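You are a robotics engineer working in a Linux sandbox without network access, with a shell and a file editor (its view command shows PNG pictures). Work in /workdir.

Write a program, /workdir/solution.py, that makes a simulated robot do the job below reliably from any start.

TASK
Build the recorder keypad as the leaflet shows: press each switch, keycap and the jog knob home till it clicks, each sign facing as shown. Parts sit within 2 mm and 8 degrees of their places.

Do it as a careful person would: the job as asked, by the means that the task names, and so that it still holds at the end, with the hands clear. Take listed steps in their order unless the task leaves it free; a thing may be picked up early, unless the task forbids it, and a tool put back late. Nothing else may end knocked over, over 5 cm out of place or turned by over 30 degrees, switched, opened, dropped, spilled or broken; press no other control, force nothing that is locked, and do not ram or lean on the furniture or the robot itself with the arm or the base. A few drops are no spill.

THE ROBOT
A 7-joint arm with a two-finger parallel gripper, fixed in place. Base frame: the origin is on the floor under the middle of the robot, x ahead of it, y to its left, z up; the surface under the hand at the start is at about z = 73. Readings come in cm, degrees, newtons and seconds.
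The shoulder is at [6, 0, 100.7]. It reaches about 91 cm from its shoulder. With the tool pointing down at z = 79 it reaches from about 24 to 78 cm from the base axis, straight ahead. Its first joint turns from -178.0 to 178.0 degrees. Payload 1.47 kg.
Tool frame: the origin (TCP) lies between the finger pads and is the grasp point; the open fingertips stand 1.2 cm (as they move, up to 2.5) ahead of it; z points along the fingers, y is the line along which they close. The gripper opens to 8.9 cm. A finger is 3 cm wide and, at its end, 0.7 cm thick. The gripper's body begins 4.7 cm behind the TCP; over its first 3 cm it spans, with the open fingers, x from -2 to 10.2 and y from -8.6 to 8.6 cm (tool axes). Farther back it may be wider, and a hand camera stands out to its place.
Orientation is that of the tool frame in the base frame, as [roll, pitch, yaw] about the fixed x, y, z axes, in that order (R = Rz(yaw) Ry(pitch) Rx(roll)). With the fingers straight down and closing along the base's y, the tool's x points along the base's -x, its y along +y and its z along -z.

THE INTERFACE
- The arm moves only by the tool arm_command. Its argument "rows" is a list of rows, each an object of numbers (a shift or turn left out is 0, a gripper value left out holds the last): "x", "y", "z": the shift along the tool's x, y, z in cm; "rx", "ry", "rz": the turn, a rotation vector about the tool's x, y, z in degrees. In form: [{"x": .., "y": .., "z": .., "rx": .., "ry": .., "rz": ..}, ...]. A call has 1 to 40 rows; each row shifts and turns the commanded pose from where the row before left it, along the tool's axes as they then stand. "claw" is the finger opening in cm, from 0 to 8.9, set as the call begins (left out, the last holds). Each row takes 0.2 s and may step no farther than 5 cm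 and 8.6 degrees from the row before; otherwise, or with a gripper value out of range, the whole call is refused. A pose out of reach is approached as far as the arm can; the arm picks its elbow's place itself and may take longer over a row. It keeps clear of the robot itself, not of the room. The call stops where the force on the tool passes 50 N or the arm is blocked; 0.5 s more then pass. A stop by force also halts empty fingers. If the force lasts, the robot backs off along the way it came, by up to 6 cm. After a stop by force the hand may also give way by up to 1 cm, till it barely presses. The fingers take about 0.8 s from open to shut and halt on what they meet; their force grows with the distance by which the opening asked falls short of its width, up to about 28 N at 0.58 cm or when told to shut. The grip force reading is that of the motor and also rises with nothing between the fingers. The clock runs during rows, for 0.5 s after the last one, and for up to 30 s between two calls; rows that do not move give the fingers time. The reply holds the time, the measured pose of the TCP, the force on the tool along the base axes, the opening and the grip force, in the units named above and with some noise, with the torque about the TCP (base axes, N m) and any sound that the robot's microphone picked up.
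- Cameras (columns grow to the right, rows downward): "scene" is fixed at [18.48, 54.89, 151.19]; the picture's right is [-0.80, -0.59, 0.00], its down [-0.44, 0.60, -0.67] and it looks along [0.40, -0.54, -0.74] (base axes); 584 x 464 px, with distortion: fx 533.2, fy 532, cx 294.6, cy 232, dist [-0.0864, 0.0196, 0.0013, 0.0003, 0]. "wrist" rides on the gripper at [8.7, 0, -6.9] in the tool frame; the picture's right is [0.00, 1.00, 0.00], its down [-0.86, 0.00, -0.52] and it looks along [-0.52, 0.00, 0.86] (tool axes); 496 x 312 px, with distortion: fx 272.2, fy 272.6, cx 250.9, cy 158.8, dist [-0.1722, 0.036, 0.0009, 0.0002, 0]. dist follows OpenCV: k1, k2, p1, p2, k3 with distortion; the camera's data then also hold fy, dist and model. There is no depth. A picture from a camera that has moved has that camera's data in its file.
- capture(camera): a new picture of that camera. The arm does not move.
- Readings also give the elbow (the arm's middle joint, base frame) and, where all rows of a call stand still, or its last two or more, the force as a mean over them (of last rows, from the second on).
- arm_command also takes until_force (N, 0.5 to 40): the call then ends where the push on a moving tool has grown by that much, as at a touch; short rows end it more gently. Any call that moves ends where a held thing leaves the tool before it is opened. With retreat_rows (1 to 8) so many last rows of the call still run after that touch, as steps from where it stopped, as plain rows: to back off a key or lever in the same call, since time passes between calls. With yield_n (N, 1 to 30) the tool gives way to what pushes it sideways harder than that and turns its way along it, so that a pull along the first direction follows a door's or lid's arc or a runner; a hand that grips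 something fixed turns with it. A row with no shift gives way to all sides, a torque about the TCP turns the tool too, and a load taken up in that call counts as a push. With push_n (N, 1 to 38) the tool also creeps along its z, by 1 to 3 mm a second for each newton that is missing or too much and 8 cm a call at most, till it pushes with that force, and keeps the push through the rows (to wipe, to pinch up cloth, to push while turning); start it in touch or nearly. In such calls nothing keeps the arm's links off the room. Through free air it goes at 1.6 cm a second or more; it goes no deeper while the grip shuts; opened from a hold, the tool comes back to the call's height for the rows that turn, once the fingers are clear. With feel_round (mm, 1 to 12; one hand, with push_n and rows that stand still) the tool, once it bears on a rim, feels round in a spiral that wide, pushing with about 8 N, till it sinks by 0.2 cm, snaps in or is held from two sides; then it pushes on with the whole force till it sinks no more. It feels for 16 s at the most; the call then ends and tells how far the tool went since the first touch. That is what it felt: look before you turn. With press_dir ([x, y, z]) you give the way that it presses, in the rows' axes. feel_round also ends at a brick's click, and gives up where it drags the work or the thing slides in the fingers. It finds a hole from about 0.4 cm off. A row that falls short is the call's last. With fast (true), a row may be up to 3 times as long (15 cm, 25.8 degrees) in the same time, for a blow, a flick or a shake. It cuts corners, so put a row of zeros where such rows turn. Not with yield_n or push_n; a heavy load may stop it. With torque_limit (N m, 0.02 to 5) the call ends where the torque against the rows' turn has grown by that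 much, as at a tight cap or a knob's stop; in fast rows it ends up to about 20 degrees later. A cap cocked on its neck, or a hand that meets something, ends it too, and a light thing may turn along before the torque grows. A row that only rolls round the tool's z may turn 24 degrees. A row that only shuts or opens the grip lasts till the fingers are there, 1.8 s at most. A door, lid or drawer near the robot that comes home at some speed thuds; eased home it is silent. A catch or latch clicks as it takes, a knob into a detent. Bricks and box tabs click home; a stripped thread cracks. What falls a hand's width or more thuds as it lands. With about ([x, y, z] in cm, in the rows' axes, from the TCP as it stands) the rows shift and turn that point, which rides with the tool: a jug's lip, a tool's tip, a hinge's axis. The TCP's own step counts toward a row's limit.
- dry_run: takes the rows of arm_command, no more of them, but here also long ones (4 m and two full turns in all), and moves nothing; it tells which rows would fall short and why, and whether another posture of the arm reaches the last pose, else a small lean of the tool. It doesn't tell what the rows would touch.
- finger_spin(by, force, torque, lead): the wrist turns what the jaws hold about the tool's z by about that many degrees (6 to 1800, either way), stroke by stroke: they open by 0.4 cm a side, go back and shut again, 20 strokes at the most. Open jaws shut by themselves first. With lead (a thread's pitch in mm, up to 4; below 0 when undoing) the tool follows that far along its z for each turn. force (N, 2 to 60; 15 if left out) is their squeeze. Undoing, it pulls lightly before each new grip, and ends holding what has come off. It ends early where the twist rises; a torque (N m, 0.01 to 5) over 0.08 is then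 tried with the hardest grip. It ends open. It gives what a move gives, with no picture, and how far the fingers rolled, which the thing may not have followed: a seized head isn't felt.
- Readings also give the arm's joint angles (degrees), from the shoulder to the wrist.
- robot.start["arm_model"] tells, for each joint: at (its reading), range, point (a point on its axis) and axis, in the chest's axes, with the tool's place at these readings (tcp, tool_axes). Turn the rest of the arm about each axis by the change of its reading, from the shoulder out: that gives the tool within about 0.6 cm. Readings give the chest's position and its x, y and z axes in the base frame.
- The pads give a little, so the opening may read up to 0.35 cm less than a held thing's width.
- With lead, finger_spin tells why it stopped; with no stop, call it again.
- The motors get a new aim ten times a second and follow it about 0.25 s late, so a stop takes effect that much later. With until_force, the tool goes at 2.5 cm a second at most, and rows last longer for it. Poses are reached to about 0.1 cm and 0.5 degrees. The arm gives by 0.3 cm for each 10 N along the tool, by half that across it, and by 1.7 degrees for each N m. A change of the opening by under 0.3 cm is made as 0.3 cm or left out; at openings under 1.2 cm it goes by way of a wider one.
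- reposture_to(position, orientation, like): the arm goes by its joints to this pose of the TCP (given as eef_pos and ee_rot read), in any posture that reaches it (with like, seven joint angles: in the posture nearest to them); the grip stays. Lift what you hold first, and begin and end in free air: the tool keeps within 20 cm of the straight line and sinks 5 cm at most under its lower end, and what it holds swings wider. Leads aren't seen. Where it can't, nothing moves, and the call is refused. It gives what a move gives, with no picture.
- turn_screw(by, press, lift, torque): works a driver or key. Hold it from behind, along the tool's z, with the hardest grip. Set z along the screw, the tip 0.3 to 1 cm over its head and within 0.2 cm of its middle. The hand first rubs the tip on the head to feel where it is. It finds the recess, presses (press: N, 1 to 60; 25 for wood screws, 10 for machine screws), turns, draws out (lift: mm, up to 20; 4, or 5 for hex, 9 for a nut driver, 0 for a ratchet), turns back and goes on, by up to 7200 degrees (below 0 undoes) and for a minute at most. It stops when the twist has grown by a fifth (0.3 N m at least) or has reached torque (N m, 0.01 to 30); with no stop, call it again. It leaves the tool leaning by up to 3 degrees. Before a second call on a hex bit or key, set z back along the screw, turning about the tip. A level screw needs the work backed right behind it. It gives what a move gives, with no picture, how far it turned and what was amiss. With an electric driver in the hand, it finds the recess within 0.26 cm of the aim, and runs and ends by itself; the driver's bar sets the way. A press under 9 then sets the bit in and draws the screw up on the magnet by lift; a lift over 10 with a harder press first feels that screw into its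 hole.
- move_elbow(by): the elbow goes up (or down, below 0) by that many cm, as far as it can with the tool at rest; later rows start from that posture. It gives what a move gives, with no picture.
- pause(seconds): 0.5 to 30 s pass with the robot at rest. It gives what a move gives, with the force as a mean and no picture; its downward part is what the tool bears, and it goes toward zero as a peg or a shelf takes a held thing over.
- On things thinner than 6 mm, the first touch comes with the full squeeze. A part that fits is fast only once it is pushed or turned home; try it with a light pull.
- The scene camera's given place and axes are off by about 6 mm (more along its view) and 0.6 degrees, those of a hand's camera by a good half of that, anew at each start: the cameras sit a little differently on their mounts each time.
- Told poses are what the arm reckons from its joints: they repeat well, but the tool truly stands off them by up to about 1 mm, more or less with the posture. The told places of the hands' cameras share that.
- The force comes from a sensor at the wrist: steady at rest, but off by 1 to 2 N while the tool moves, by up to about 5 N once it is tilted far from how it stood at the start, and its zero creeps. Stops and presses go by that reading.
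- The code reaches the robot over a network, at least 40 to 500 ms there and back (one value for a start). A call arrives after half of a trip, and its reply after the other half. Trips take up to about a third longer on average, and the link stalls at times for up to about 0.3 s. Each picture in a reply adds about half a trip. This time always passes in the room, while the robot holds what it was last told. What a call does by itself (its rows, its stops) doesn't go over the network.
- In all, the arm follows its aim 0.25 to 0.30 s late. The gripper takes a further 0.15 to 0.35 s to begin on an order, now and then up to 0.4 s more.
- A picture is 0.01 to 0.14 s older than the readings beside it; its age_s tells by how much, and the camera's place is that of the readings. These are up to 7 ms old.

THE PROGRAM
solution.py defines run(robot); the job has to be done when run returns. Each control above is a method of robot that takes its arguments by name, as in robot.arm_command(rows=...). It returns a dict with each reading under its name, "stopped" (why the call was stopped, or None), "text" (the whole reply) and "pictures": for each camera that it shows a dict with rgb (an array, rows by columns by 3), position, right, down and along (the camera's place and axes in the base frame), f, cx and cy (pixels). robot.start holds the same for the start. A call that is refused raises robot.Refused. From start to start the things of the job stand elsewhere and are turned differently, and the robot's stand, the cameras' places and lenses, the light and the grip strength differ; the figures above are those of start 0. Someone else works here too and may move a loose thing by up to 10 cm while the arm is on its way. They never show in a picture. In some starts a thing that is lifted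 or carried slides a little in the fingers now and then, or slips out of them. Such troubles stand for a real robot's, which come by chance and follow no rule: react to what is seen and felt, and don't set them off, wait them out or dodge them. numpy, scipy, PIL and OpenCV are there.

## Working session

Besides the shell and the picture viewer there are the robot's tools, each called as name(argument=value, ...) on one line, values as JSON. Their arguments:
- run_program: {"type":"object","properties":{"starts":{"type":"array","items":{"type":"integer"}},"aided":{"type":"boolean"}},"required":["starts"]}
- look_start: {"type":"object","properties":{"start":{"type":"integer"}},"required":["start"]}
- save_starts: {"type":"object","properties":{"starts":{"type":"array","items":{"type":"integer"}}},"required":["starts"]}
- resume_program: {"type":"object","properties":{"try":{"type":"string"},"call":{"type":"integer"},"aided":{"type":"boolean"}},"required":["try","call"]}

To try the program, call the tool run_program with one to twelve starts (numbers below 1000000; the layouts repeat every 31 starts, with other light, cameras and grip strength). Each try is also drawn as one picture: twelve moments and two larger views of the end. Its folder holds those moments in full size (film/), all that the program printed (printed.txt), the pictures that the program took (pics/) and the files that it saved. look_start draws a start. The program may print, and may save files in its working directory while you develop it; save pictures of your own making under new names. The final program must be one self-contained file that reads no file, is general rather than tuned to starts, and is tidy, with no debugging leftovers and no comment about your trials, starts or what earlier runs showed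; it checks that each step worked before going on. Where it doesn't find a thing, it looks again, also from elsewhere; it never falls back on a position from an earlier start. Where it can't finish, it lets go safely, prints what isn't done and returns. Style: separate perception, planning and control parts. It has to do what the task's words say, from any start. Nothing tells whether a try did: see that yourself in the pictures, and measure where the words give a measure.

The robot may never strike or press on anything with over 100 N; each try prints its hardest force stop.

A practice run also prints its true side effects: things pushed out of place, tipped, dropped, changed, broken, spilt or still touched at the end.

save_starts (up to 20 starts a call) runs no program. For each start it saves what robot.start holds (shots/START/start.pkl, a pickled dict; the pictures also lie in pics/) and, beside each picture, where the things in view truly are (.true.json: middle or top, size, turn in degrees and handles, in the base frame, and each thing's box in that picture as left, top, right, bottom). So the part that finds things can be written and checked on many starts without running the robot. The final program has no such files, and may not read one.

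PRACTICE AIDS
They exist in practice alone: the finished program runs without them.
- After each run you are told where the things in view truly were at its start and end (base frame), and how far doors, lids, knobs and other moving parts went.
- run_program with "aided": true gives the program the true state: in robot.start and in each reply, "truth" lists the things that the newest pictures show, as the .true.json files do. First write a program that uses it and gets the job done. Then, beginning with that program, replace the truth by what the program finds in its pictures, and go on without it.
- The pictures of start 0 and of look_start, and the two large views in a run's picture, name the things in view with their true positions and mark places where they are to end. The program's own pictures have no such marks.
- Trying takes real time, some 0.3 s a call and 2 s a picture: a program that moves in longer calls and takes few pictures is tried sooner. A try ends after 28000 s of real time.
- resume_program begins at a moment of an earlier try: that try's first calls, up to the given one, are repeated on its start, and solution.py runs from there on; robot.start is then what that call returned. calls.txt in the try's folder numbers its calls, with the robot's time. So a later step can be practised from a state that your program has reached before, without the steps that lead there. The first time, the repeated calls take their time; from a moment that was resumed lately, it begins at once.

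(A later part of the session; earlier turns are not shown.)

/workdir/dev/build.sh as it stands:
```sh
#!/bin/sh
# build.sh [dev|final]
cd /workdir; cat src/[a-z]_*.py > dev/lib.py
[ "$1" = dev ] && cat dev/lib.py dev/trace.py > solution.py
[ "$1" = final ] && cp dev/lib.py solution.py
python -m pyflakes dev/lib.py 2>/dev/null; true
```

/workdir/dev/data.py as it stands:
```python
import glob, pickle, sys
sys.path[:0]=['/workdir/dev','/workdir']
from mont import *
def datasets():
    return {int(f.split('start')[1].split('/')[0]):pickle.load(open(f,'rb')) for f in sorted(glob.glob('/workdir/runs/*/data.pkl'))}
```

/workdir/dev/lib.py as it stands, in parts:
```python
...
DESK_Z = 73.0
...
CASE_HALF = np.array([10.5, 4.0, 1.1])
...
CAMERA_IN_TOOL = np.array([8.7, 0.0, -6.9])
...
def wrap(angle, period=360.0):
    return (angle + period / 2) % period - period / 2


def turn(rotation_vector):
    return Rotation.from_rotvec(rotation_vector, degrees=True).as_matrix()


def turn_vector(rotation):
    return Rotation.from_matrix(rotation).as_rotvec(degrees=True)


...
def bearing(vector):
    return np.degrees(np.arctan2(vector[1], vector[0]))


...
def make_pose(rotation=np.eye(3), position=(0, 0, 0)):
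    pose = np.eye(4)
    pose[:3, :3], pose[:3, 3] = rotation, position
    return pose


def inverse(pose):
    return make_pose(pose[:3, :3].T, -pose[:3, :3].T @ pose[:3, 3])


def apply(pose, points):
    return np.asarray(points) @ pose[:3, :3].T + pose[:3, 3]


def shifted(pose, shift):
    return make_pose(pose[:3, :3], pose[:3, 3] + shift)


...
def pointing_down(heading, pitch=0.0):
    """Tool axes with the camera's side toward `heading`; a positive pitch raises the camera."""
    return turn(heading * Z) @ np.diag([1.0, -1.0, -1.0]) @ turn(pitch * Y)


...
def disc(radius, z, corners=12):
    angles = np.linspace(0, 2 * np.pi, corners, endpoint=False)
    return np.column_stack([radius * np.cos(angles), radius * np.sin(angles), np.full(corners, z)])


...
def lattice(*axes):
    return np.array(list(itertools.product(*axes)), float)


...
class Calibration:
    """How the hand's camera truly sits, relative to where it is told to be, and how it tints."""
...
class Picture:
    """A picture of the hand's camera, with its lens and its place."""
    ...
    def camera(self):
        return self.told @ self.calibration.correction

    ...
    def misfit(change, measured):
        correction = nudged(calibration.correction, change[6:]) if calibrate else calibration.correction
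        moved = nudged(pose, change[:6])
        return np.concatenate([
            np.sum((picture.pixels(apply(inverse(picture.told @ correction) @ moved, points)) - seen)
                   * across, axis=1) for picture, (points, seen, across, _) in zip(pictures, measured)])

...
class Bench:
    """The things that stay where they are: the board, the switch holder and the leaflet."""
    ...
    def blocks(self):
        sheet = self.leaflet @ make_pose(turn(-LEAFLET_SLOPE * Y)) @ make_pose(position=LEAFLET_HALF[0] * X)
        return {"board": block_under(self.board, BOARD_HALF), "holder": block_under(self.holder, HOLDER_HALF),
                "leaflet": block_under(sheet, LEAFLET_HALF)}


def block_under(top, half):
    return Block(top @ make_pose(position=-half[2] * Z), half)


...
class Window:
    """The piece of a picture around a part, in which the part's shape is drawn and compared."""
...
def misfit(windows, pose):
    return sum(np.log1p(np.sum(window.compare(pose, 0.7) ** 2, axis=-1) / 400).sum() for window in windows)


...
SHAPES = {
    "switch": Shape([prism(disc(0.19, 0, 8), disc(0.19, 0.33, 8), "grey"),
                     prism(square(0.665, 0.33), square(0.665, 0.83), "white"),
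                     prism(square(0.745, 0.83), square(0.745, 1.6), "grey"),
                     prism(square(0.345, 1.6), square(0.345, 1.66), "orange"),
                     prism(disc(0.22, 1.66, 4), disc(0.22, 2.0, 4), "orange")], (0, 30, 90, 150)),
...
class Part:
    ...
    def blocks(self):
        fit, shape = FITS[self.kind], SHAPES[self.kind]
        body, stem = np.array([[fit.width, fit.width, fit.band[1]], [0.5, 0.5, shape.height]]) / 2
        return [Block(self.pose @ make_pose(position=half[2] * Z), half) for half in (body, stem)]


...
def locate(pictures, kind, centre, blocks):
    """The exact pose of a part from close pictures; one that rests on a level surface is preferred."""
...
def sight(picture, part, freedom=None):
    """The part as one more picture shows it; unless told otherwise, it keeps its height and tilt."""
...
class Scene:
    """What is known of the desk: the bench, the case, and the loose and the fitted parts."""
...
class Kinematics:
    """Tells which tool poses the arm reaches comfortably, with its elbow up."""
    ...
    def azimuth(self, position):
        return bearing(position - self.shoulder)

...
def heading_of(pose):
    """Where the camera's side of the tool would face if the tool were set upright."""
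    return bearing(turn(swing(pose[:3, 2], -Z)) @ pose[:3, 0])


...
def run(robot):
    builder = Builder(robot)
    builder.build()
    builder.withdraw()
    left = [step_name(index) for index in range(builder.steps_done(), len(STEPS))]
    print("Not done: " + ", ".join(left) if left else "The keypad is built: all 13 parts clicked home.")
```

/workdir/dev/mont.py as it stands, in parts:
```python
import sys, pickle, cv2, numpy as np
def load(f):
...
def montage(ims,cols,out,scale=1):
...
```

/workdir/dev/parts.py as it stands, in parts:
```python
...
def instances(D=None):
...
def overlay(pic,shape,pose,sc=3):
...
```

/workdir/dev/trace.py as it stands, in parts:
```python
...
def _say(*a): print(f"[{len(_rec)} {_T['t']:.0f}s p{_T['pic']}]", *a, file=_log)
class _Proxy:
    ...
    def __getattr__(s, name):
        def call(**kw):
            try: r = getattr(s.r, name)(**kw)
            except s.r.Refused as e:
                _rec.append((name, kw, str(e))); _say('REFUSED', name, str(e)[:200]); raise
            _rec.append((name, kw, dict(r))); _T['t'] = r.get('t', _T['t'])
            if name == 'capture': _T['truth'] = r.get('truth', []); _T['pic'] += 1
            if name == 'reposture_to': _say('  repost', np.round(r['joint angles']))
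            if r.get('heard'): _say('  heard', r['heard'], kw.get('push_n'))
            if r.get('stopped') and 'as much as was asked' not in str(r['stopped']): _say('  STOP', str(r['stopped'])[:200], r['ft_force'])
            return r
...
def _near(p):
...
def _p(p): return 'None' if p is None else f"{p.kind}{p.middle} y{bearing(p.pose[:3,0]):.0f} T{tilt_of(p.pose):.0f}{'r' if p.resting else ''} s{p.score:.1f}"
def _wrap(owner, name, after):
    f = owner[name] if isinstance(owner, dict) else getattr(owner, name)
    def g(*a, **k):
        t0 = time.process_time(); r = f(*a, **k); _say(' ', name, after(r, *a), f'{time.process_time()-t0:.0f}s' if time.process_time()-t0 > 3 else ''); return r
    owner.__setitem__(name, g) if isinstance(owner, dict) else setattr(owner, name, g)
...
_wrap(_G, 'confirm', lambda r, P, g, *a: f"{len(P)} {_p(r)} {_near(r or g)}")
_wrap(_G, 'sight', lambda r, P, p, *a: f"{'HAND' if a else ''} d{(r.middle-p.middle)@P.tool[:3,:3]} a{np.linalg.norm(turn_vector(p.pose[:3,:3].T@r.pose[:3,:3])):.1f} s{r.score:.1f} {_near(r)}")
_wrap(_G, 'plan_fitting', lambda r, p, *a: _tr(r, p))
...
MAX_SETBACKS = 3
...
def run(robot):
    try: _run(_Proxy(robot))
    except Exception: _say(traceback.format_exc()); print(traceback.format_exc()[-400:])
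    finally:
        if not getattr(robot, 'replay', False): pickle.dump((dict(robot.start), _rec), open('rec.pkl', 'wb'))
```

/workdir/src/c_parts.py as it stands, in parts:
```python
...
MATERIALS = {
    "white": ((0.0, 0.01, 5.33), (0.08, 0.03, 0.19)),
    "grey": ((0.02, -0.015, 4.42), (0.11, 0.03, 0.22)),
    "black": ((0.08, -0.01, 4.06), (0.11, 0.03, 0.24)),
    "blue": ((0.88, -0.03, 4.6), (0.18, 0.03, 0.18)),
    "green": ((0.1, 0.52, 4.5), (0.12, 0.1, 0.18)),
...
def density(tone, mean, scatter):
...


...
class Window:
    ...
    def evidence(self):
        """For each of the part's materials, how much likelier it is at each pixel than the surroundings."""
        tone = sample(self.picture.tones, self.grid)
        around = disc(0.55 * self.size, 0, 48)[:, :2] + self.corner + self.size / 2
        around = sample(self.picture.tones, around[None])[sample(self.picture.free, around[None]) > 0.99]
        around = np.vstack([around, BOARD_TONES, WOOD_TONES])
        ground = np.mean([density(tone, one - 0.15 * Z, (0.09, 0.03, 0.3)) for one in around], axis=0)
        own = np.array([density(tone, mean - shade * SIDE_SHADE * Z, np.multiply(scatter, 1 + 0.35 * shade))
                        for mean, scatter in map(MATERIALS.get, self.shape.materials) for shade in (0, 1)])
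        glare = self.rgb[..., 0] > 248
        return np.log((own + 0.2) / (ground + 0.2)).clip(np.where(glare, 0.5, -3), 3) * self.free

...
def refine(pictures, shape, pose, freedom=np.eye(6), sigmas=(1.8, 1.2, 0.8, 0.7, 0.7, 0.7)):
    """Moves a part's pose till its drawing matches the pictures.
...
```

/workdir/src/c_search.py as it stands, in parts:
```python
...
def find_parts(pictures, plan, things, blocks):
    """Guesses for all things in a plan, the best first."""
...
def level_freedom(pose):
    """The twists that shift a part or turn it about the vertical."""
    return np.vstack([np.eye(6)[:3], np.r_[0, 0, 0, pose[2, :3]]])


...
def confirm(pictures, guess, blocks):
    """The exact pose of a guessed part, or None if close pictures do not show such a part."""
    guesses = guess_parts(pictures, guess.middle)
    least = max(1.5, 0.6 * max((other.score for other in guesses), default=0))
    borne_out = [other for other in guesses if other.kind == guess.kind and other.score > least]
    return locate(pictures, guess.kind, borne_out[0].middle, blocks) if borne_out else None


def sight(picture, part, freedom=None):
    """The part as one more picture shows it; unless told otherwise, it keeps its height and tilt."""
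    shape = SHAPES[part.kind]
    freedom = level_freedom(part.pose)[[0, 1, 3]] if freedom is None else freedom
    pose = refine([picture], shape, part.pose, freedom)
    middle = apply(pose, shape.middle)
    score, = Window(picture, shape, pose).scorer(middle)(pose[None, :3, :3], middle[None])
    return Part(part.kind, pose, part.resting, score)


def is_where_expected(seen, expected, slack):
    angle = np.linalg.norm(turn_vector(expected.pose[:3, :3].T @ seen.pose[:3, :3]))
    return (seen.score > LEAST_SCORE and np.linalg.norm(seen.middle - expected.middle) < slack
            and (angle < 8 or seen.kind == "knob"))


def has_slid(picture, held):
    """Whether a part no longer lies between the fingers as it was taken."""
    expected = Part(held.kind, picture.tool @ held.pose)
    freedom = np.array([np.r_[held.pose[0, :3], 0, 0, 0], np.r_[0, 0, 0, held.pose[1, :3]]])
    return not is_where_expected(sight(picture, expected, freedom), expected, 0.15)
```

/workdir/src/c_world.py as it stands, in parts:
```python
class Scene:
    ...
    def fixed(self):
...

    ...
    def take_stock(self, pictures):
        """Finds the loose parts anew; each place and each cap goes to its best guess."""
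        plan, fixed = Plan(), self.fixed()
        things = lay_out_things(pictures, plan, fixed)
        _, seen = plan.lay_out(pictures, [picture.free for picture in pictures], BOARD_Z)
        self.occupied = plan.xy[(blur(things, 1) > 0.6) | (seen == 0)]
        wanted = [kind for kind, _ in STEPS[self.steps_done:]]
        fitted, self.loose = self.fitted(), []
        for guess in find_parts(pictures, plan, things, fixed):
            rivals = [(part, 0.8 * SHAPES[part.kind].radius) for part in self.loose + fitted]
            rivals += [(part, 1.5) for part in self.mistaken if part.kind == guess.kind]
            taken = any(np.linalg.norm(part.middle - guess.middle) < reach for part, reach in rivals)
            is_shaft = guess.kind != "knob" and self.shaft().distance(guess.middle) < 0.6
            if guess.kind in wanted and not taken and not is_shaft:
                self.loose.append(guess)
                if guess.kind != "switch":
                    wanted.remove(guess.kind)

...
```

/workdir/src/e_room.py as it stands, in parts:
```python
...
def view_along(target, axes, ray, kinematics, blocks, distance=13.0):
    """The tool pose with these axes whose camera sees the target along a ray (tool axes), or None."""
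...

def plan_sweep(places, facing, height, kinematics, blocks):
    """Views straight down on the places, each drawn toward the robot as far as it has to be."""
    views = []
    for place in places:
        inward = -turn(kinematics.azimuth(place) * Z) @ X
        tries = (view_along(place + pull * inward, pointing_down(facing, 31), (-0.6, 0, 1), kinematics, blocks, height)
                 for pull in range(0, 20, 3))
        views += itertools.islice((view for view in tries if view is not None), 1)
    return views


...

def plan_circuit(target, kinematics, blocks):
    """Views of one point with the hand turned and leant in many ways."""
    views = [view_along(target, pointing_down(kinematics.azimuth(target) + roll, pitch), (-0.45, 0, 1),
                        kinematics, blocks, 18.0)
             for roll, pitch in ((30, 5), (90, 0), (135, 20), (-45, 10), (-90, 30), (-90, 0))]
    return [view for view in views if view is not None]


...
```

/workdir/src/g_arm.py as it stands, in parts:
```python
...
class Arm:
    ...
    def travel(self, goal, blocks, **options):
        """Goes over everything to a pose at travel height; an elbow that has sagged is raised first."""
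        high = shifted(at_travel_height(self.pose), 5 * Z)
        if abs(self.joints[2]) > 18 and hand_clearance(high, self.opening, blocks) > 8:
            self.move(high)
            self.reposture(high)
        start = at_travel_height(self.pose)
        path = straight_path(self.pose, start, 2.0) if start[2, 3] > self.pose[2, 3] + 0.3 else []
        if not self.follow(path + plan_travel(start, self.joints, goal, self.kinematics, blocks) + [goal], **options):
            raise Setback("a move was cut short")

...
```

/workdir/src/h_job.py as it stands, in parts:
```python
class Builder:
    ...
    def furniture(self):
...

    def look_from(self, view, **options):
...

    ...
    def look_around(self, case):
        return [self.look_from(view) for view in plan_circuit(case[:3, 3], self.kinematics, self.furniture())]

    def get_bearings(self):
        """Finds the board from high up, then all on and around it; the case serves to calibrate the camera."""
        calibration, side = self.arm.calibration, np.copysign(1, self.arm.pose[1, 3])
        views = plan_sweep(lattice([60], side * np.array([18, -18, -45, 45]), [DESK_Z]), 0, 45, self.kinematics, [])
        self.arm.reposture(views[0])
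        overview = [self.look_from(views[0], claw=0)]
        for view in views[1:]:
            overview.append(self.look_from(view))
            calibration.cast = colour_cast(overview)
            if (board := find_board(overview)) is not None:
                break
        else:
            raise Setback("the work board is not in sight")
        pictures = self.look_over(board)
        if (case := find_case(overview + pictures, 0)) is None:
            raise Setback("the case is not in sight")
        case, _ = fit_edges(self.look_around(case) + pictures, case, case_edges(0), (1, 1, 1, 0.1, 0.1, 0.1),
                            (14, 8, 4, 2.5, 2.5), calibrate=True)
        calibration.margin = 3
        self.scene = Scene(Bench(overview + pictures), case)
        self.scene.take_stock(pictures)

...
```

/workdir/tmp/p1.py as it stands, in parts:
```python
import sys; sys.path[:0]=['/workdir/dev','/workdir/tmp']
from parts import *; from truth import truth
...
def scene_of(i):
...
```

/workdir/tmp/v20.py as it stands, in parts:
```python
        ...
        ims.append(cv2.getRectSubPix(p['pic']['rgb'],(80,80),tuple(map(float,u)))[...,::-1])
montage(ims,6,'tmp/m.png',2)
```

```bash
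cd /workdir; cut -c1-330 runs/014_start0/trace.txt | head -120
```

```text
[2 5s p0]   repost [-21. -10.  -2. 121.  17.  41. -33.]
[8 14s p2]   repost [ 23. -11.   1. 114. -16.  50.  32.]
[20 31s p7]   repost [-14.  10.   0. 123.  22.  18. -33.]
[24 35s p9]   fit_edges 9 [58.83  6.44 76.08] y-90.2 T0.1 d[ 0.16 -0.06  0.08] share 0.87 
[34 54s p13]   repost [ 13.   8.  -1. 121. -11.  45.  57.]
[38 59s p15]   fit_edges 13 [58.92  7.24 76.05] y-90.0 T0.2 d[-0.8   0.09 -0.03] share 0.99 
[38 59s p15]   fit_edges 9 [59.86  7.22 73.8 ] y-90.0 T0.0 d[-0.02  0.06 -0.  ] share 0.79 
[38 59s p15]   fit_edges 9 [68.39  7.27 75.  ] y-90.0 T0.0 d[-0.07  0.19  0.  ] share 1.00 
[38 59s p15]   fit_edges 9 [77.92  6.9  73.  ] y-0.0 T0.0 d[0.12 0.   0.  ] share 1.00 
[38 59s p15]   take_stock kno[49. 31.]29.9 whi[ 63. -10.]10.9 yel[64. 26.]9.1 red[ 57. -12.]8.7 gre[ 51. -31.]8.6 blu[45.  2.]7.4 bla[44. 21.]6.3 swi[ 71. -10.]5.4 swi[61. -6.]4.6 swi[72. 21.]4.5 swi[73. 27.]4.2 swi[64. -2.]3.6 swi[68. -7.]3.0 4s
[38 59s p15] ATTEMPT switch 1
[42 68s p17]   confirm 2 switch[71.01 -9.57 74.79] y121 T0r s6.4 | err[-0.09 -0.07 -0.01] y121 T0 [73.8, 75.8] 
[42 68s p17]   plan_fitting h31>90 lean0>0 w1.56 o2.46 in[0.   0.   3.47] T>0 at[59.52 15.84] 
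[44 74s p18]   sight  d[ 0.   -0.02 -0.  ] a0.5 s4.9 | err[-0.09 -0.06 -0.01] y121 T0 [73.8, 75.8] 
[46 78s p18]   feel_to 4N True e[ 0.01 -0.09  0.05] F[0.1, -0.2, -0.2] 
[49 82s p18]   set_fingers 0.00>1.57 J[-19.  51.  15.  76. -14.  55. -32.] 
[52 86s p19]   sight HAND d[-0.03  0.    0.  ] a6.3 s3.1 | err[-0.01 -0.08 -0.04] y-179 T1 [78.7, 80.7] 
[52 86s p19]   fit_edges 1 [58.95  7.21 76.03] y-90.0 T0.2 d[ 0.03  0.03 -0.02] share 0.94 
[54 90s p19]   feel_to 6N True e[-0.05  0.05 -0.02] F[0.1, -0.4, -0.2] 
[60 98s p19]   feel_to 2.5N False e[-0.03  0.03 -0.23] F[0.1, -0.1, 0.5] 
[61 100s p19]   set_fingers 2.46>2.43 J[-12.  35.  31. 106. -25.  46. -57.] 
[64 104s p19]   repost [ 15.  22.   1. 104.  -1.  54. -73.]
[66 106s p20]   sight  d[ 0.   -0.05  0.  ] a1.6 s2.1 | err[-0.07 -0.13  0.01] y180 T0 [75.3, 77.3] 
[68 110s p20]   feel_to 2N False e[ 0.01  0.01 -0.31] F[0.5, -0.2, 0.3] 
[70 114s p20]   heard snap 14
[71 116s p20] ATTEMPT switch 2
[75 121s p22]   confirm 2 switch[60.8  -5.86 74.83] y179 T0r s6.1 | err[-0.1  -0.06  0.03] y-1 T0 [73.8, 75.8] 
[75 121s p22]   plan_fitting h-1>90 lean0>0 w1.56 o2.46 in[0.3  0.   3.47] T>0 at[59.54 13.11] 
[77 125s p23]   sight  d[-0.   -0.02  0.  ] a0.8 s4.7 | err[-0.11 -0.04  0.03] y-1 T0 [73.8, 75.8] 
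[79 129s p23]   feel_to 4N True e[-0.05  0.05 -0.01] F[0.5, -0.4, -0.2] 
[83 134s p23]   set_fingers 0.00>1.57 J[  5.  31. -12. 110.   9.  40. -11.] 
[86 138s p24]   sight HAND d[-0.05  0.    0.  ] a3.5 s1.3 | err[ 0.01 -0.03  0.02] y90 T2 [78.8, 80.9] 
[86 138s p24]   fit_edges 1 [58.91  7.22 76.01] y-90.0 T0.2 d[-0.01 -0.04 -0.02] share 0.90 
[88 142s p24]   feel_to 6N True e[-0.    0.01 -0.02] F[0.3, -0.4, 0.1] 
[89 144s p24]   feel_to 2.5N False e[-0.    0.04 -0.49] F[0.4, 0.1, 0.1] 
[90 145s p24]   feel_to 6N True e[-0.   -0.05 -0.04] F[0.6, -0.4, -0.4] 
[94 152s p24]   feel_to 2.5N False e[-0.02  0.02 -0.25] F[0.7, -1.0, 0.4] 
[95 153s p24]   set_fingers 2.46>2.43 J[  7.  29.   8. 109.  -5.  42. -73.] 
[98 156s p25]   sight  d[-0.06 -0.04 -0.  ] a1.8 s0.1 | err[-0.1  -0.07  0.01] y90 T0 [75.3, 77.3] 
[98 156s p25] SETBACK it does not sit straight
[113 177s p31]   repost [-13.   7.   0. 120.  18.  23. -28.]
[117 182s p33]   fit_edges 8 [58.92  7.24 76.05] y-90.0 T0.1 d[-0.04  0.02  0.05] share 0.96 
[117 182s p33]   take_stock kno[49. 31.]27.5 whi[ 63. -10.]9.8 yel[64. 26.]8.8 red[ 57. -12.]7.9 gre[ 51. -31.]7.8 blu[45.  2.]7.2 bla[44. 21.]6.4 swi[72. 21.]4.1 swi[68. -7.]3.6 swi[73. 27.]3.6 swi[64. -2.]3.6 swi[60. 13.]1.6 4s
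[117 182s p33] ATTEMPT switch 2
[121 192s p35]   confirm 2 None | err[-0.09 -0.03 -0.06] y90 T0 [75.3, 77.3] 
[123 194s p36]   confirm 3 switch[59.51 13.46 76.34] y-91 T0r s1.6 | err[-0.09 -0.04  0.04] y90 T0 [75.3, 77.3] 
[123 194s p36]   plan_fitting h89>90 lean0>0 w1.56 o2.46 in[ 0.3  -0.    3.47] T>0 at[59.51 13.12] 
[125 198s p37]   sight  d[-0.02  0.    0.  ] a2.5 s0.7 | err[-0.09 -0.06  0.04] y90 T0 [75.3, 77.3] 
[127 202s p37]   feel_to 4N True e[ 0.04 -0.    0.03] F[0.5, -0.5, 0.0] 
[128 203s p37]   set_fingers 0.00>1.57 J[  7.  29.   8. 109.  -6.  42. -72.] 
[131 206s p38]   sight HAND d[ 0.06  0.   -0.  ] a5.9 s1.1 | err[-0.1  -0.11  0.  ] y90 T2 [78.8, 80.8] 
[131 206s p38]   fit_edges 1 [58.92  7.22 76.04] y-89.8 T0.2 d[-0.    0.01  0.03] share 0.88 
[133 209s p38]   feel_to 6N True e[ 0.03 -0.08  0.08] F[0.2, -0.2, -0.2] 
[138 217s p38]   feel_to 2.5N False e[ 0.02  0.02 -0.24] F[0.7, 0.0, -0.2] 
[139 219s p38]   set_fingers 2.46>2.43 J[  8.  29.   6. 109.  -5.  42. -73.] 
[142 221s p39]   sight  d[ 0.02 -0.09 -0.  ] a1.1 s0.5 | err[-0.08 -0.04  0.04] y90 T0 [75.3, 77.3] 
[142 221s p39] SETBACK it does not sit straight
[151 234s p42]   repost [ 29.  15.  -1. 105. -25.  35.  45.]
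[161 247s p46]   repost [  3.   2.  -8. 122.   7.  24. -10.]
[167 255s p48]   repost [-22.   9.   0. 112.  21.  31. -38.]
[169 257s p49]   fit_edges 10 [58.9   7.27 76.06] y-89.8 T0.2 d[-0.07 -0.    0.06] share 0.93 
[169 257s p49]   take_stock kno[49. 31.]24.7 whi[ 63. -10.]10.5 yel[64. 26.]8.5 red[ 57. -12.]7.7 gre[ 51. -31.]7.1 blu[45.  3.]7.0 bla[44. 21.]6.1 swi[68. -7.]3.7 swi[72. 21.]3.5 swi[64. -2.]3.2 swi[73. 27.]3.0 swi[80. 27.]1.7 swi[88. 33.]1.5 swi[59. 13.]0.8 swi[ 82. -19.]0.8 5s
[169 257s p49] ATTEMPT switch 2
[173 267s p51]   confirm 2 switch[59.45 13.46 76.36] y179 T0r s1.4 | err[-0.05 -0.04  0.06] y90 T0 [75.3, 77.3] 
[173 267s p51]   plan_fitting h89>90 lean0>0 w1.56 o2.46 in[0.3  0.   3.47] T>0 at[59.49 13.12] 
[175 271s p52]   sight  d[ 0.   -0.01 -0.  ] a2.7 s0.1 | err[-0.07 -0.03  0.06] y90 T0 [75.3, 77.3] 
[175 271s p52] SETBACK it has moved
[178 275s p52]   repost [  7.  19.   1. 109.   0.  52. -81.]
[182 282s p53]   repost [ 42.  37.  -1.  80. -30.  43.  60.]
[192 296s p57]   repost [-21.  14.   0. 116.  28.  23. -44.]
[194 298s p58]   fit_edges 6 [58.88  7.25 76.03] y-89.7 T0.2 d[-0.05 -0.02  0.03] share 0.91 
[194 298s p58]   take_stock kno[49. 31.]31.9 whi[ 63. -10.]11.0 yel[64. 26.]9.0 red[ 57. -13.]8.8 gre[ 51. -31.]8.2 blu[45.  3.]7.7 swi[44. 21.]7.1 swi[73. 27.]4.4 swi[72. 21.]4.2 bla[68. -7.]4.1 swi[65. -2.]3.8 swi[59. 13.]1.4 
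[194 298s p58] ATTEMPT switch 2
[198 306s p60]   confirm 2 switch[59.43 13.46 76.32] y-91 T0r s1.7 | err[-0.07 -0.04  0.02] y90 T0 [75.3, 77.3] 
[198 306s p60]   plan_fitting h89>90 lean0>0 w1.56 o2.46 in[0.3  0.   3.47] T>0 at[59.49 13.12] 
[200 310s p61]   sight  d[-0.03  0.01 -0.  ] a2.9 s0.5 | err[-0.06 -0.07  0.02] y90 T0 [75.3, 77.3] 
[200 310s p61] SETBACK it has moved
[200 310s p61] Traceback (most recent call last):
  File "solution.py", line 1731, in _att
    try: return _attempt(s, kind, place)
                ~~~~~~~~^^^^^^^^^^^^^^^^
  File "solution.py", line 1636, in attempt
    self.put_in(self.pick(part, transfer), place)
                ~~~~~~~~~^^^^^^^^^^^^^^^^
  File "solution.py", line 1528, in pick
    raise Setback("it has moved")
<run_path>.Setback: it has moved

During handling of the above exception, another exception occurred:

Traceback (most recent call last):
  File "solution.py", line 1740, in run
    try: _run(_Proxy(robot))
         ~~~~^^^^^^^^^^^^^^^
  File "solution.py", line 1682, in run
    builder.build()
    ~~~~~~~~~~~~~^^
  File "solution.py", line 1664, in build
    self.attempt(*STEPS[step])
    ~~~~~~~~~~~~^^^^^^^^^^^^^^
  File "solution.py", line 1734, in _att
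    if _T['n'] > MAX_SETBACKS: raise RuntimeError('too many setbacks')
                               ^^^^^^^^^^^^^^^^^^^^^^^^^^^^^^^^^^^^^^^
RuntimeError: too many setbacks
```

```bash
cd /workdir && python - <<'E'
s=open('dev/trace.py').read()
s=s.replace("t0 = time.process_time(); r = f(*a, **k);","t0 = time.process_time(); r = f(*a, **k); _keep(name, r, a);")
s=s.replace("def _wrap(owner","""_kept = []
def _keep(name, r, a):
    if name in ('sight', 'confirm'):
        P = a[0] if name == 'confirm' else [a[0]]; c = P[0].calibration
        _kept.append(dict(name=name, last=_T['pic'], n=len(P), kind=a[1].kind, pose=a[1].pose, out=None if r is None else r.pose, hand=name == 'sight' and len(a) > 2, cal=(c.correction, c.margin, c.cast)))
    if name == 'take_stock':
        b = a[0].bench; c = a[1][0].calibration
        _kept.append(dict(name=name, last=_T['pic'], n=len(a[1]), bench=(b.board, b.holder, b.leaflet), case=a[0].case, done=a[0].steps_done, cal=(c.correction, c.margin, c.cast), tools=[p.tool for p in a[1]]))
def _wrap(owner""")
s=s.replace("pickle.dump((dict(robot.start), _rec), open","pickle.dump((dict(robot.start), _rec, _kept), open")
open('dev/trace.py','w').write(s)
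E
cat > dev/replay.py <<'E'
# replay.py RUN : feeds the recorded replies to the current dev build (in tmp/replay)
import sys, pickle, glob, os
d=glob.glob(f'/workdir/runs/{sys.argv[1]}*')[0]; start,rec=pickle.load(open(d+'/rec.pkl','rb'))[:2]
class R:
    Refused=KeyError
    def __init__(s): s.start=start; s.i=0
    def __getattr__(s,n):
        if n=='replay': return False
        def c(**k):
            m,_,r=rec[s.i]; s.i+=1; assert m==n,(m,n,s.i); return r
        return c
os.makedirs('/workdir/tmp/replay',exist_ok=True); os.chdir('/workdir/tmp/replay')
exec(open('/workdir/dev/lib.py').read()+open('/workdir/dev/trace.py').read())
run(R())
E
cat > dev/recs.py <<'E'
from parts import *
def load_run(name):
    d=glob.glob(f'/workdir/runs/{name}*')[0]; start,rec,kept=pickle.load(open(d+'/rec.pkl','rb')); caps=[]; last=start
    for n,kw,r in rec:
        if n=='capture': caps.append((r['pictures']['wrist'],make_pose(Rotation.from_euler('xyz',last['ee_rot'],degrees=True).as_matrix(),last['eef_pos']),last['gripper_width'],r.get('truth',[])))
        elif isinstance(r,dict): last=r
    for k in kept:
        C=Calibration(*k['cal']); cs=caps[k['last']-k['n']:k['last']]
        if 'tools' in k: cs=[c for c in caps[:k['last']] if any(np.allclose(c[1],t) for t in k['tools'])]
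        k['pics']=[Picture(*c[:3],C) for c in cs]; k['truth']=cs[-1][3]; k['run']=name
        if 'bench' in k:
            B=Bench.__new__(Bench); B.board,B.holder,B.leaflet=k['bench']; S=Scene(B,k['case']); S.steps_done=k['done']
        k['scene']=S
    return start,rec,kept,caps
E
python dev/replay.py 014 | tail -1; cp tmp/replay/rec.pkl runs/014_start0/
cat > tmp/v21.py <<'E'
import sys; sys.path[:0]=['/workdir/dev']
from recs import *
ims=[]
for k in load_run(sys.argv[1])[2]:
    if k['name']=='sight' and (len(sys.argv)<3 or str(k['last']) in sys.argv[2:]):
        w=Window(k['pics'][0],SHAPES[k['kind']],k['out'])
        a=cv2.resize((w.rgb*(.6+.4*w.free[...,None])).astype(np.uint8),(192,192),interpolation=cv2.INTER_CUBIC)[...,::-1]
        ims+=[cv2.putText(a.copy(),str(k['last']),(2,12),0,.45,(0,255,255)),overlay(k['pics'][0],SHAPES[k['kind']],k['out'])[0]]
montage(ims,8,'tmp/m.png')
E
python tmp/v21.py 014
```

```text
Traceback (most recent call last):
  File "/workdir/dev/replay.py", line 3, in <module>
    d=glob.glob(f'/workdir/runs/{sys.argv[1]}*')[0]; start,rec=pickle.load(open(d+'/rec.pkl','rb'))[:2]
                                                                           ~~~~^^^^^^^^^^^^^^^^^^^
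FileNotFoundError: [Errno 2] No such file or directory: '/workdir/runs/014_start0/rec.pkl'
cp: cannot stat 'tmp/replay/rec.pkl': No such file or directory
Traceback (most recent call last):
  File "/workdir/tmp/v21.py", line 4, in <module>
    for k in load_run(sys.argv[1])[2]:
             ~~~~~~~~^^^^^^^^^^^^^
  File "/workdir/dev/recs.py", line 3, in load_run
    d=glob.glob(f'/workdir/runs/{name}*')[0]; start,rec,kept=pickle.load(open(d+'/rec.pkl','rb')); caps=[]; last=start
                                                                         ~~~~^^^^^^^^^^^^^^^^^^^
FileNotFoundError: [Errno 2] No such file or directory: '/workdir/runs/014_start0/rec.pkl'
```

View /workdir/tmp/m.png

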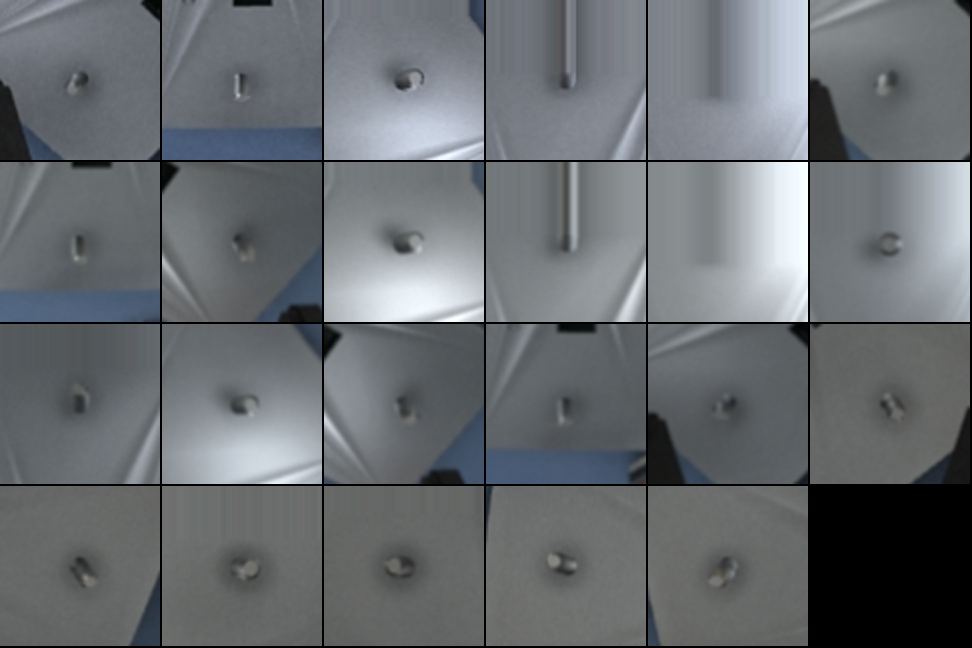

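```bash
cd /workdir && ls -la runs/014_start0 runs/009_start43/data.pkl; ls runs/014_start0/pics | wc -l; ls runs/014_start0/pics | head -5; cat runs/014_start0/pics/$(ls runs/014_start0/pics | grep json | tail -1); echo; sed -n '1,4p;45,50p' runs/014_start0/calls.txt | cut -c1-200
```

```text
-rw-r--r-- 1 agent agent 16238020 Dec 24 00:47 runs/009_start43/data.pkl

runs/014_start0:
total 1560
drwxr-xr-x  4 agent agent    4096 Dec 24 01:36 .
drwxr-xr-x 22 agent agent    4096 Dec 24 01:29 ..
-rw-r--r--  1 agent agent    4394 Jan  1  1970 calls.txt
drwxr-xr-x  2 agent agent    4096 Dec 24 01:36 film
-rw-r--r--  1 agent agent 1467010 Jan  1  1970 film.png
drwxr-xr-x  2 agent agent    4096 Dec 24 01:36 pics
-rw-r--r--  1 agent agent     539 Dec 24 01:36 printed.txt
-rw-r--r--  1 agent agent   86597 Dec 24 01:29 solution.py
-rw-r--r--  1 agent agent    7685 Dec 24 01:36 trace.txt
126
000_scene.json
000_scene.png
000_wrist.json
000_wrist.png
005_wrist.json
{"position": [59.44, 16.4, 89.2], "right": [0.9999, -0.0112, -0.0048], "down": [-0.007, -0.8558, 0.5172], "along": [-0.01, -0.5172, -0.8558], "f": 272.2, "cx": 250.9, "cy": 158.8, "fy": 272.6, "dist": [-0.1722, 0.036, 0.0009, 0.0002, 0], "model": "radial", "age_s": 0.033}
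1 0.8 s arm_command
2 5.3 s reposture_to
3 6.4 s arm_command
4 6.6 s capture
45 75.8 s arm_command
46 77.9 s arm_command
47 79.0 s arm_command
48 80.1 s arm_command
49 81.6 s arm_command
50 83.5 s arm_command
```

```bash
cd /workdir && python - <<'E'
s=open('dev/trace.py').read()
s=s.replace("if not getattr(robot, 'replay', False): pickle","pickle")
s=s.replace("_rec.append((name, kw, dict(r)));","_rec.append((name, kw, dict(r, pictures={c: dict(p, rgb=None) for c, p in (r.get('pictures') or {}).items()})));")
open('dev/trace.py','w').write(s)
s=open('dev/recs.py').read()
s=s.replace("def load_run(name):\n    d=glob.glob(f'/workdir/runs/{name}*')[0]; start,rec,kept=pickle.load(open(d+'/rec.pkl','rb')); caps","""def load_rec(name):
    d=glob.glob(f'/workdir/runs/{name}*')[0]; start,rec,kept=pickle.load(open(d+'/rec.pkl','rb'))
    F=sorted(glob.glob(d+'/pics/*_wrist.png'),key=lambda f:int(f.split('/')[-1].split('_')[0]))[1:]
    for f,r in zip(F,[r for n,_,r in rec if n=='capture']): r['pictures']['wrist']['rgb']=cv2.imread(f)[...,::-1].copy()
    return start,rec,kept
def load_run(name):
    start,rec,kept=load_rec(name); caps""")
open('dev/recs.py','w').write(s)
s=open('dev/replay.py').read()
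s=s.replace("d=glob.glob(f'/workdir/runs/{sys.argv[1]}*')[0]; start,rec=pickle.load(open(d+'/rec.pkl','rb'))[:2]","from recs import load_rec\nstart,rec,_=load_rec(sys.argv[1])")
open('dev/replay.py','w').write(s)
E
F=($(ls runs/014_start0/pics/*_wrist.png)); python dev/mont.py 3 1 ${F[18]} ${F[19]} ${F[20]} ${F[24]} ${F[25]} ${F[52]}
```

```text
(no output)
```

View /workdir/tmp/m.png

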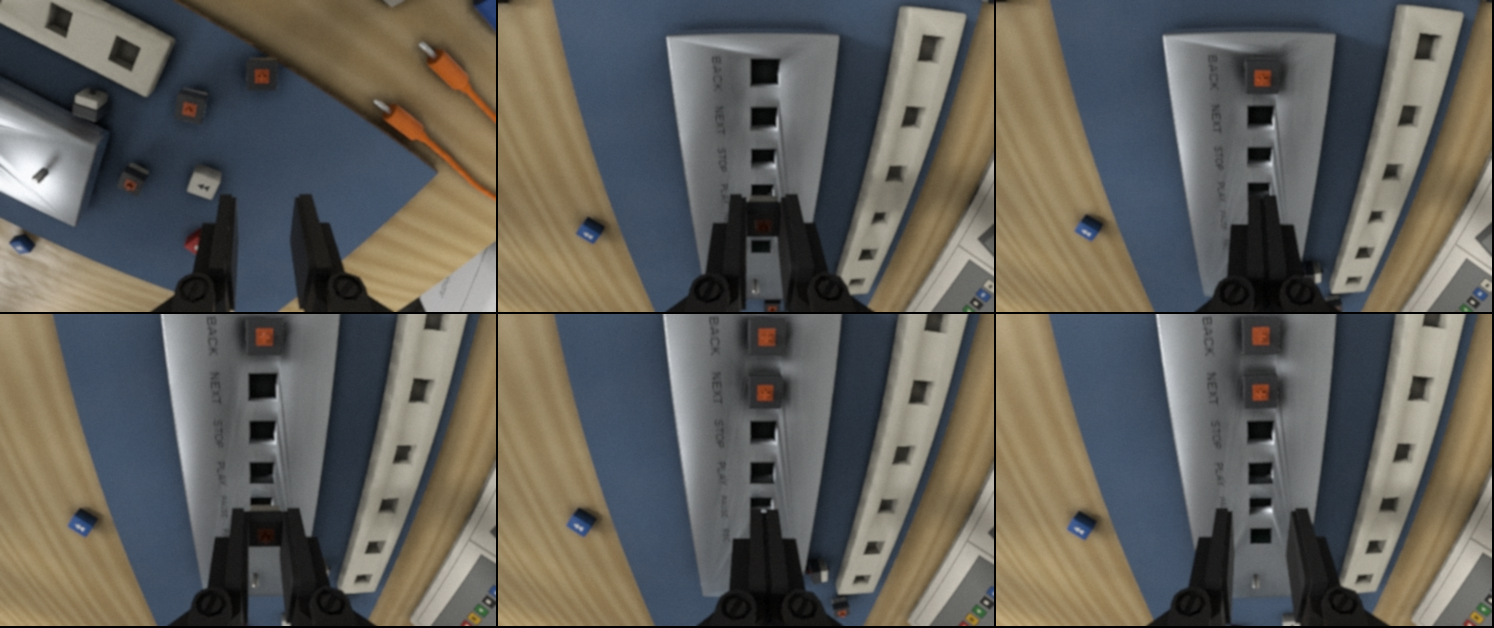

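```bash
cd /workdir && cat > tmp/v22.py <<'E'
import sys; sys.path[:0]=['/workdir/dev']
from parts import *; import json
def sharp(P,kind,pose,d=.18):
    w=[Window(P,SHAPES[kind],pose)]; m=misfit(w,pose)
    o=[misfit(w,shifted(pose,s*d*P.camera[:3,i])) for i in (0,1) for s in (1,-1)]
    return (np.array([min(o),min(o[2:])])+20)/(m+20)
def sight2(P,p,*a):
    s=sight(P,p,*a); return s,sharp(P,p.kind,s.pose)
I=instances(); rng=np.random.default_rng(2); S=pickle.load(open('tmp/scenes.pkl','rb')); pos={}; neg=[]
for it in I:
    k=it['start']; B=dict(S[k][2].blocks(),case=block_under(S[k][1],CASE_HALF)); t=it['t']
    p=locate(it['pics'],it['kind'],np.array(t['centre']),B)
    for P in it['pics']:
        s,h=sight2(P,p); pos.setdefault(p.kind,[]).append((h[0],s.score,np.linalg.norm(s.middle-p.middle)))
        a=rng.uniform(0,360); q=Part(p.kind,shifted(p.pose,turn(a*Z)@X*rng.uniform(.8,4))); s,h=sight2(P,q); neg.append((h[0],s.score,np.linalg.norm(s.middle-q.middle)))
for k,v in pos.items(): print(k,np.percentile(v,[0,5,50,100],axis=0).T.tolist().__repr__()[:0],*np.percentile(v,[0,5,50,100],axis=0).T)
neg=np.array(neg); neg=neg[neg[:,2]<.35]; print('neg',len(neg),*np.percentile(neg,[50,90,97,100],axis=0).T)
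F=sorted(glob.glob('runs/014_start0/pics/*_wrist.png'))
def pic(i,w):
    d=json.load(open(F[i][:-3]+'json')); d['rgb']=cv2.imread(F[i])[...,::-1]
    R=np.column_stack([d['right'],d['down'],d['along']])@np.array([[0,1,0],[-.857,0,-.516],[-.516,0,.857]]); R=Rotation.from_matrix(R).as_matrix()
    return Picture(d,make_pose(R,d['position']-R@CAMERA_IN_TOOL),w,Calibration(margin=3,cast=np.zeros(3,np.float32)))
for i,y in ((20,15.85),(25,13.45),(39,13.45),(52,13.45),(24,13.45),(19,15.85)):
    P=pic(i,0); p=Part('switch',make_pose(position=[59.5,y,75.3]))
    for _ in range(3): p,h=sight2(P,p)
    print(i,h,p.score,p.middle)
E
python tmp/v22.py
```

```text
green  [1.81 1.82 2.12 2.88] [ 8.58  8.63  9.66 10.4 ] [0.   0.   0.01 0.04]
switch  [1.21 1.27 1.83 3.87] [0.02 2.9  4.79 6.78] [0.   0.   0.01 0.17]
black  [1.53 1.63 2.27 3.79] [ 4.72  5.86  9.78 10.54] [0.   0.   0.01 0.5 ]
blue  [1.71 1.8  2.13 2.44] [5.42 6.03 8.97 9.81] [0.   0.   0.01 0.03]
white  [1.63 1.67 1.94 3.45] [ 7.35  9.03 10.21 11.2 ] [0.   0.   0.02 0.09]
yellow  [1.22 1.26 1.57 1.67] [8.34 8.38 8.75 9.43] [0.02 0.02 0.03 0.07]
knob  [1.47 1.48 1.64 2.65] [-3.88  2.58 24.28 24.78] [0.01 0.01 0.01 0.02]
neg 148 [0.97 1.01 1.05 1.27] [-8.2  -2.74 -0.45  3.25] [0.15 0.3  0.33 0.34]
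20 [0.94 1.04] 0.44367069569134654 [59.58 15.96 76.3 ]
25 [0.59 1.21] 0.43048622467530095 [59.91 13.28 76.3 ]
39 [1.7  1.77] -0.11854147766999346 [60.04 13.33 76.3 ]
52 [0.66 1.28] 0.3347444700790605 [59.89 13.3  76.3 ]
24 [0.81 0.99] -3.7119234953735534 [59.16 13.57 76.3 ]
19 [0.8  1.05] -3.6177071302267376 [59.15 16.02 76.3 ]
```

```bash
cd /workdir && python - <<'E'
s=open('src/c_search.py').read()
a=s.index('def sight('); b=s.index('def has_slid')
s=s[:a]+'''def sight(picture, part, freedom=None):
    """The part as one more picture shows it; unless told otherwise, it keeps its height and tilt.

    Its score tells how much worse the drawing matches a little to any side, which is 1 on bare ground.
    """
    shape = SHAPES[part.kind]
    freedom = level_freedom(part.pose)[[0, 1, 3]] if freedom is None else freedom
    pose = refine([picture], shape, part.pose, freedom, (2.5, 1.8, 1.2, 0.8, 0.7, 0.7, 0.7))
    windows = [Window(picture, shape, pose)]
    beside = min(misfit(windows, shifted(pose, picture.camera[:3, :3] @ step)) for step in disc(0.18, 0, 4))
    return Part(part.kind, pose, part.resting, (beside + 20) / (misfit(windows, pose) + 20))


def is_where_expected(seen, expected, slack, angle_slack=8):
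    angle = np.linalg.norm(turn_vector(expected.pose[:3, :3].T @ seen.pose[:3, :3]))
    return (seen.score > 1.06 and np.linalg.norm(seen.middle - expected.middle) < slack
            and (angle < angle_slack or seen.kind == "knob"))


'''+s[b:]
s=s.replace("expected, 0.15)","expected, 0.15, 15)")
s=s.replace('''    return np.vstack([np.eye(6)[:3], np.r_[0, 0, 0, pose[2, :3]]])''','''    return np.vstack([np.hstack([pose[:3, :3], np.zeros((3, 3))]), np.r_[0, 0, 0, pose[2, :3]]])''')
s=s.replace('least = max(1.5,','least = max(1.0,')
open('src/c_search.py','w').write(s)
s=open('src/c_parts.py').read()
s=s.replace('''        around = np.vstack([around, BOARD''','''        around = around[density(around, *MATERIALS["orange"]) < 0.5]    # the stem of the next switch
        around = np.vstack([around, BOARD''')
open('src/c_parts.py','w').write(s)
s=open('src/c_world.py').read()
s=s.replace("for guess in find_parts(pictures, plan, things, fixed):",'for guess in sorted(find_parts(pictures, plan, things, fixed), key=lambda part: part.kind == "switch"):')
s=s.replace("each place and each cap goes to its best guess.","each cap takes its best guess, and the switches the places left.")
open('src/c_world.py','w').write(s)

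s=open('src/e_room.py').read()
a=s.index('def plan_sweep'); b=s.index('def plan_circuit')
s=s[:a]+'''def plan_sweep(places, headings, height, kinematics, blocks):
    """Views straight down on the places, with the first heading that is within reach."""
    views = []
    for place in places:
        inward = -turn(kinematics.azimuth(place) * Z) @ X
        tries = (view_along(place + pull * inward, pointing_down(heading, 31), (-0.6, 0, 1), kinematics, blocks, height)
                 for pull in range(0, 20, 3) for heading in headings)
        views += itertools.islice((view for view in tries if view is not None), 1)
    return views


def plan_survey(board, tool, round_number, kinematics, blocks):
    """A pass along the board, from its nearer end, that also shows the desk around it; each round differs."""
    along = np.linspace(37, -37, 8) * np.copysign(1, apply(inverse(board), tool[:3, 3])[0])
    away, height = ((2, 25), (5, 27), (-5, 27))[round_number % 3]
    side = np.copysign(1, wrap(heading_of(tool) - bearing(board[:3, 1])))
    headings = bearing(board[:3, 1]) + side * np.array([90, 70, 50, 30, 10])
    return plan_sweep(apply(board, lattice(along, [away], [0])), headings, height, kinematics, blocks)


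'''+s[b:]
s=s.replace("def plan_circuit(target, kinematics, blocks):","def plan_circuit(target, tool, kinematics, blocks):")
s=s.replace('''    views = [view_along(target, pointing_down(kinematics.azimuth(target) + roll, pitch)''','''    side = np.copysign(1, heading_of(tool))
    views = [view_along(target, pointing_down(kinematics.azimuth(target) + side * roll, pitch)''')
s=s.replace("((30, 5), (90, 0), (135, 20), (-45, 10), (-90, 30), (-90, 0))","((135, 20), (90, 0), (30, 5), (-45, 10), (-90, 30), (-90, 0))")
open('src/e_room.py','w').write(s)
s=open('src/h_job.py').read()
s=s.replace('''        return [self.look_from(view) for view in plan_circuit(case[:3, 3], self.kinematics, self.furniture())]''','''        views = plan_circuit(case[:3, 3], self.arm.pose, self.kinematics, self.furniture())
        return [self.look_from(view) for view in views]''')
s=s.replace('''        views = plan_sweep(lattice([60], side * np.array([18, -18, -45, 45]), [DESK_Z]), 0, 45, self.kinematics, [])''','''        places = lattice([54], side * np.array([18, -18, -45, 45]), [DESK_Z])
        views = plan_sweep(places, np.copysign([90, 45, 0], -self.arm.joints[6]), 45, self.kinematics, [])''')
open('src/h_job.py','w').write(s)
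s=open('src/g_arm.py').read()
s=s.replace("abs(self.joints[2]) > 18","abs(self.joints[2]) > 28")
open('src/g_arm.py','w').write(s)
s=open('dev/trace.py').read()
s=s.replace("_say(traceback.format_exc()); print(traceback.format_exc()[-400:])","_say(traceback.format_exc()[-(30 if _T.get('n',0)>MAX_SETBACKS else 900):])").replace("s{r.score:.1f} {_near(r)}","s{r.score:.2f} {_near(r)}")
open('dev/trace.py','w').write(s)
E
sh dev/build.sh dev
cat > tmp/p2.py <<'E'
import sys; sys.argv=sys.argv[:1]; sys.path[:0]=['/workdir/tmp']
from p1 import *
for i in (0,6,12,15):
    S=scene_of(i); kin=Kinematics(pickle.load(open(f'shots/{i}/start.pkl','rb')))
    for r in range(3):
      for h in (90,-90):
        t0=time.time(); V=plan_survey(S.bench.board,make_pose(pointing_down(h),[50,-30,100]),r,kin,list(S.fixed().values()))
        print(i,r,*[f"{apply(inverse(S.bench.board)@v,CAMERA_IN_TOOL)[:2].round().astype(int)}{heading_of(v):.0f}" for v in V],f'{time.time()-t0:.1f}')
E
python tmp/p2.py
```

```text
0 0 [37  2]70 [26  2]90 [16  2]90 [5 2]90 [-5  2]90 [-16   2]90 [-26   2]90 [-37   2]90 0.0
0 0 [37  2]-90 [26  2]-90 [16  2]-90 [5 2]-90 [-5  2]-90 [-16   2]-90 [-26   2]-70 [-37   2]-30 0.0
0 1 [37  5]70 [26  5]90 [16  5]90 [5 5]90 [-5  5]90 [-16   5]90 [-26   5]90 [-37   5]90 0.0
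0 1 [37  5]-90 [26  5]-90 [16  5]-90 [5 5]-90 [-5  5]-90 [-16   5]-70 [-26   5]-50 [-37   5]-30 0.0
0 2 [37 -5]90 [26 -5]90 [16 -5]90 [ 5 -5]90 [-5 -5]90 [-16  -5]90 [-26  -5]90 [-37  -5]90 0.0
0 2 [37 -5]-90 [26 -5]-90 [16 -5]-90 [ 5 -5]-90 [-5 -5]-90 [-16  -5]-90 [-26  -5]-70 [-37  -5]-50 0.0
6 0 [37  2]90 [26  2]90 [16  2]90 [5 2]90 [-5  2]90 [-16   2]90 [-26   2]90 [-37   2]90 0.0
6 0 [37  2]-90 [26  2]-90 [16  2]-90 [5 2]-90 [-5  2]-90 [-16   2]-70 [-26   2]-30 [-37   2]-10 0.0
6 1 [37  5]90 [26  5]90 [16  5]90 [5 5]90 [-5  5]90 [-16   5]90 [-26   5]90 [-37   5]90 0.0
6 1 [37  5]-90 [26  5]-90 [16  5]-90 [5 5]-90 [-5  5]-70 [-16   5]-50 [-26   5]-30 [-35   3]-10 0.0
6 2 [37 -5]90 [26 -5]90 [16 -5]90 [ 5 -5]90 [-5 -5]90 [-16  -5]90 [-26  -5]90 [-37  -5]90 0.0
6 2 [37 -5]-90 [26 -5]-90 [16 -5]-90 [ 5 -5]-90 [-5 -5]-90 [-16  -5]-70 [-26  -5]-50 [-37  -5]-10 0.0
12 0 [37  2]10 [26  2]30 [16  2]70 [5 2]90 [-5  2]90 [-16   2]90 [-26   2]90 [-37   2]90 0.0
12 0 [37  2]-90 [26  2]-90 [16  2]-90 [5 2]-90 [-5  2]-90 [-16   2]-90 [-26   2]-90 [-37   2]-90 0.0
12 1 [35  3]10 [26  5]30 [16  5]50 [5 5]70 [-5  5]90 [-16   5]90 [-26   5]90 [-37   5]90 0.0
12 1 [37  5]-90 [26  5]-90 [16  5]-90 [5 5]-90 [-5  5]-90 [-16   5]-90 [-26   5]-90 [-37   5]-90 0.0
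12 2 [37 -5]10 [26 -5]50 [16 -5]70 [ 5 -5]90 [-5 -5]90 [-16  -5]90 [-26  -5]90 [-37  -5]90 0.0
12 2 [37 -5]-90 [26 -5]-90 [16 -5]-90 [ 5 -5]-90 [-5 -5]-90 [-16  -5]-90 [-26  -5]-90 [-37  -5]-90 0.0
15 0 [37  2]70 [26  2]90 [16  2]90 [5 2]90 [-5  2]90 [-16   2]90 [-26   2]90 [-37   2]90 0.0
15 0 [37  2]-90 [26  2]-90 [16  2]-90 [5 2]-90 [-5  2]-90 [-16   2]-70 [-26   2]-30 [-37   2]-10 0.0
15 1 [37  5]50 [26  5]70 [16  5]90 [5 5]90 [-5  5]90 [-16   5]90 [-26   5]90 [-37   5]70 0.0
15 1 [37  5]-90 [26  5]-90 [16  5]-90 [5 5]-90 [-5  5]-70 [-16   5]-50 [-26   5]-30 [-35   3]-10 0.0
15 2 [37 -5]90 [26 -5]90 [16 -5]90 [ 5 -5]90 [-5 -5]90 [-16  -5]90 [-26  -5]90 [-37  -5]90 0.0
15 2 [37 -5]-90 [26 -5]-90 [16 -5]-90 [ 5 -5]-90 [-5 -5]-90 [-16  -5]-70 [-26  -5]-50 [-37  -5]-30 0.0
```

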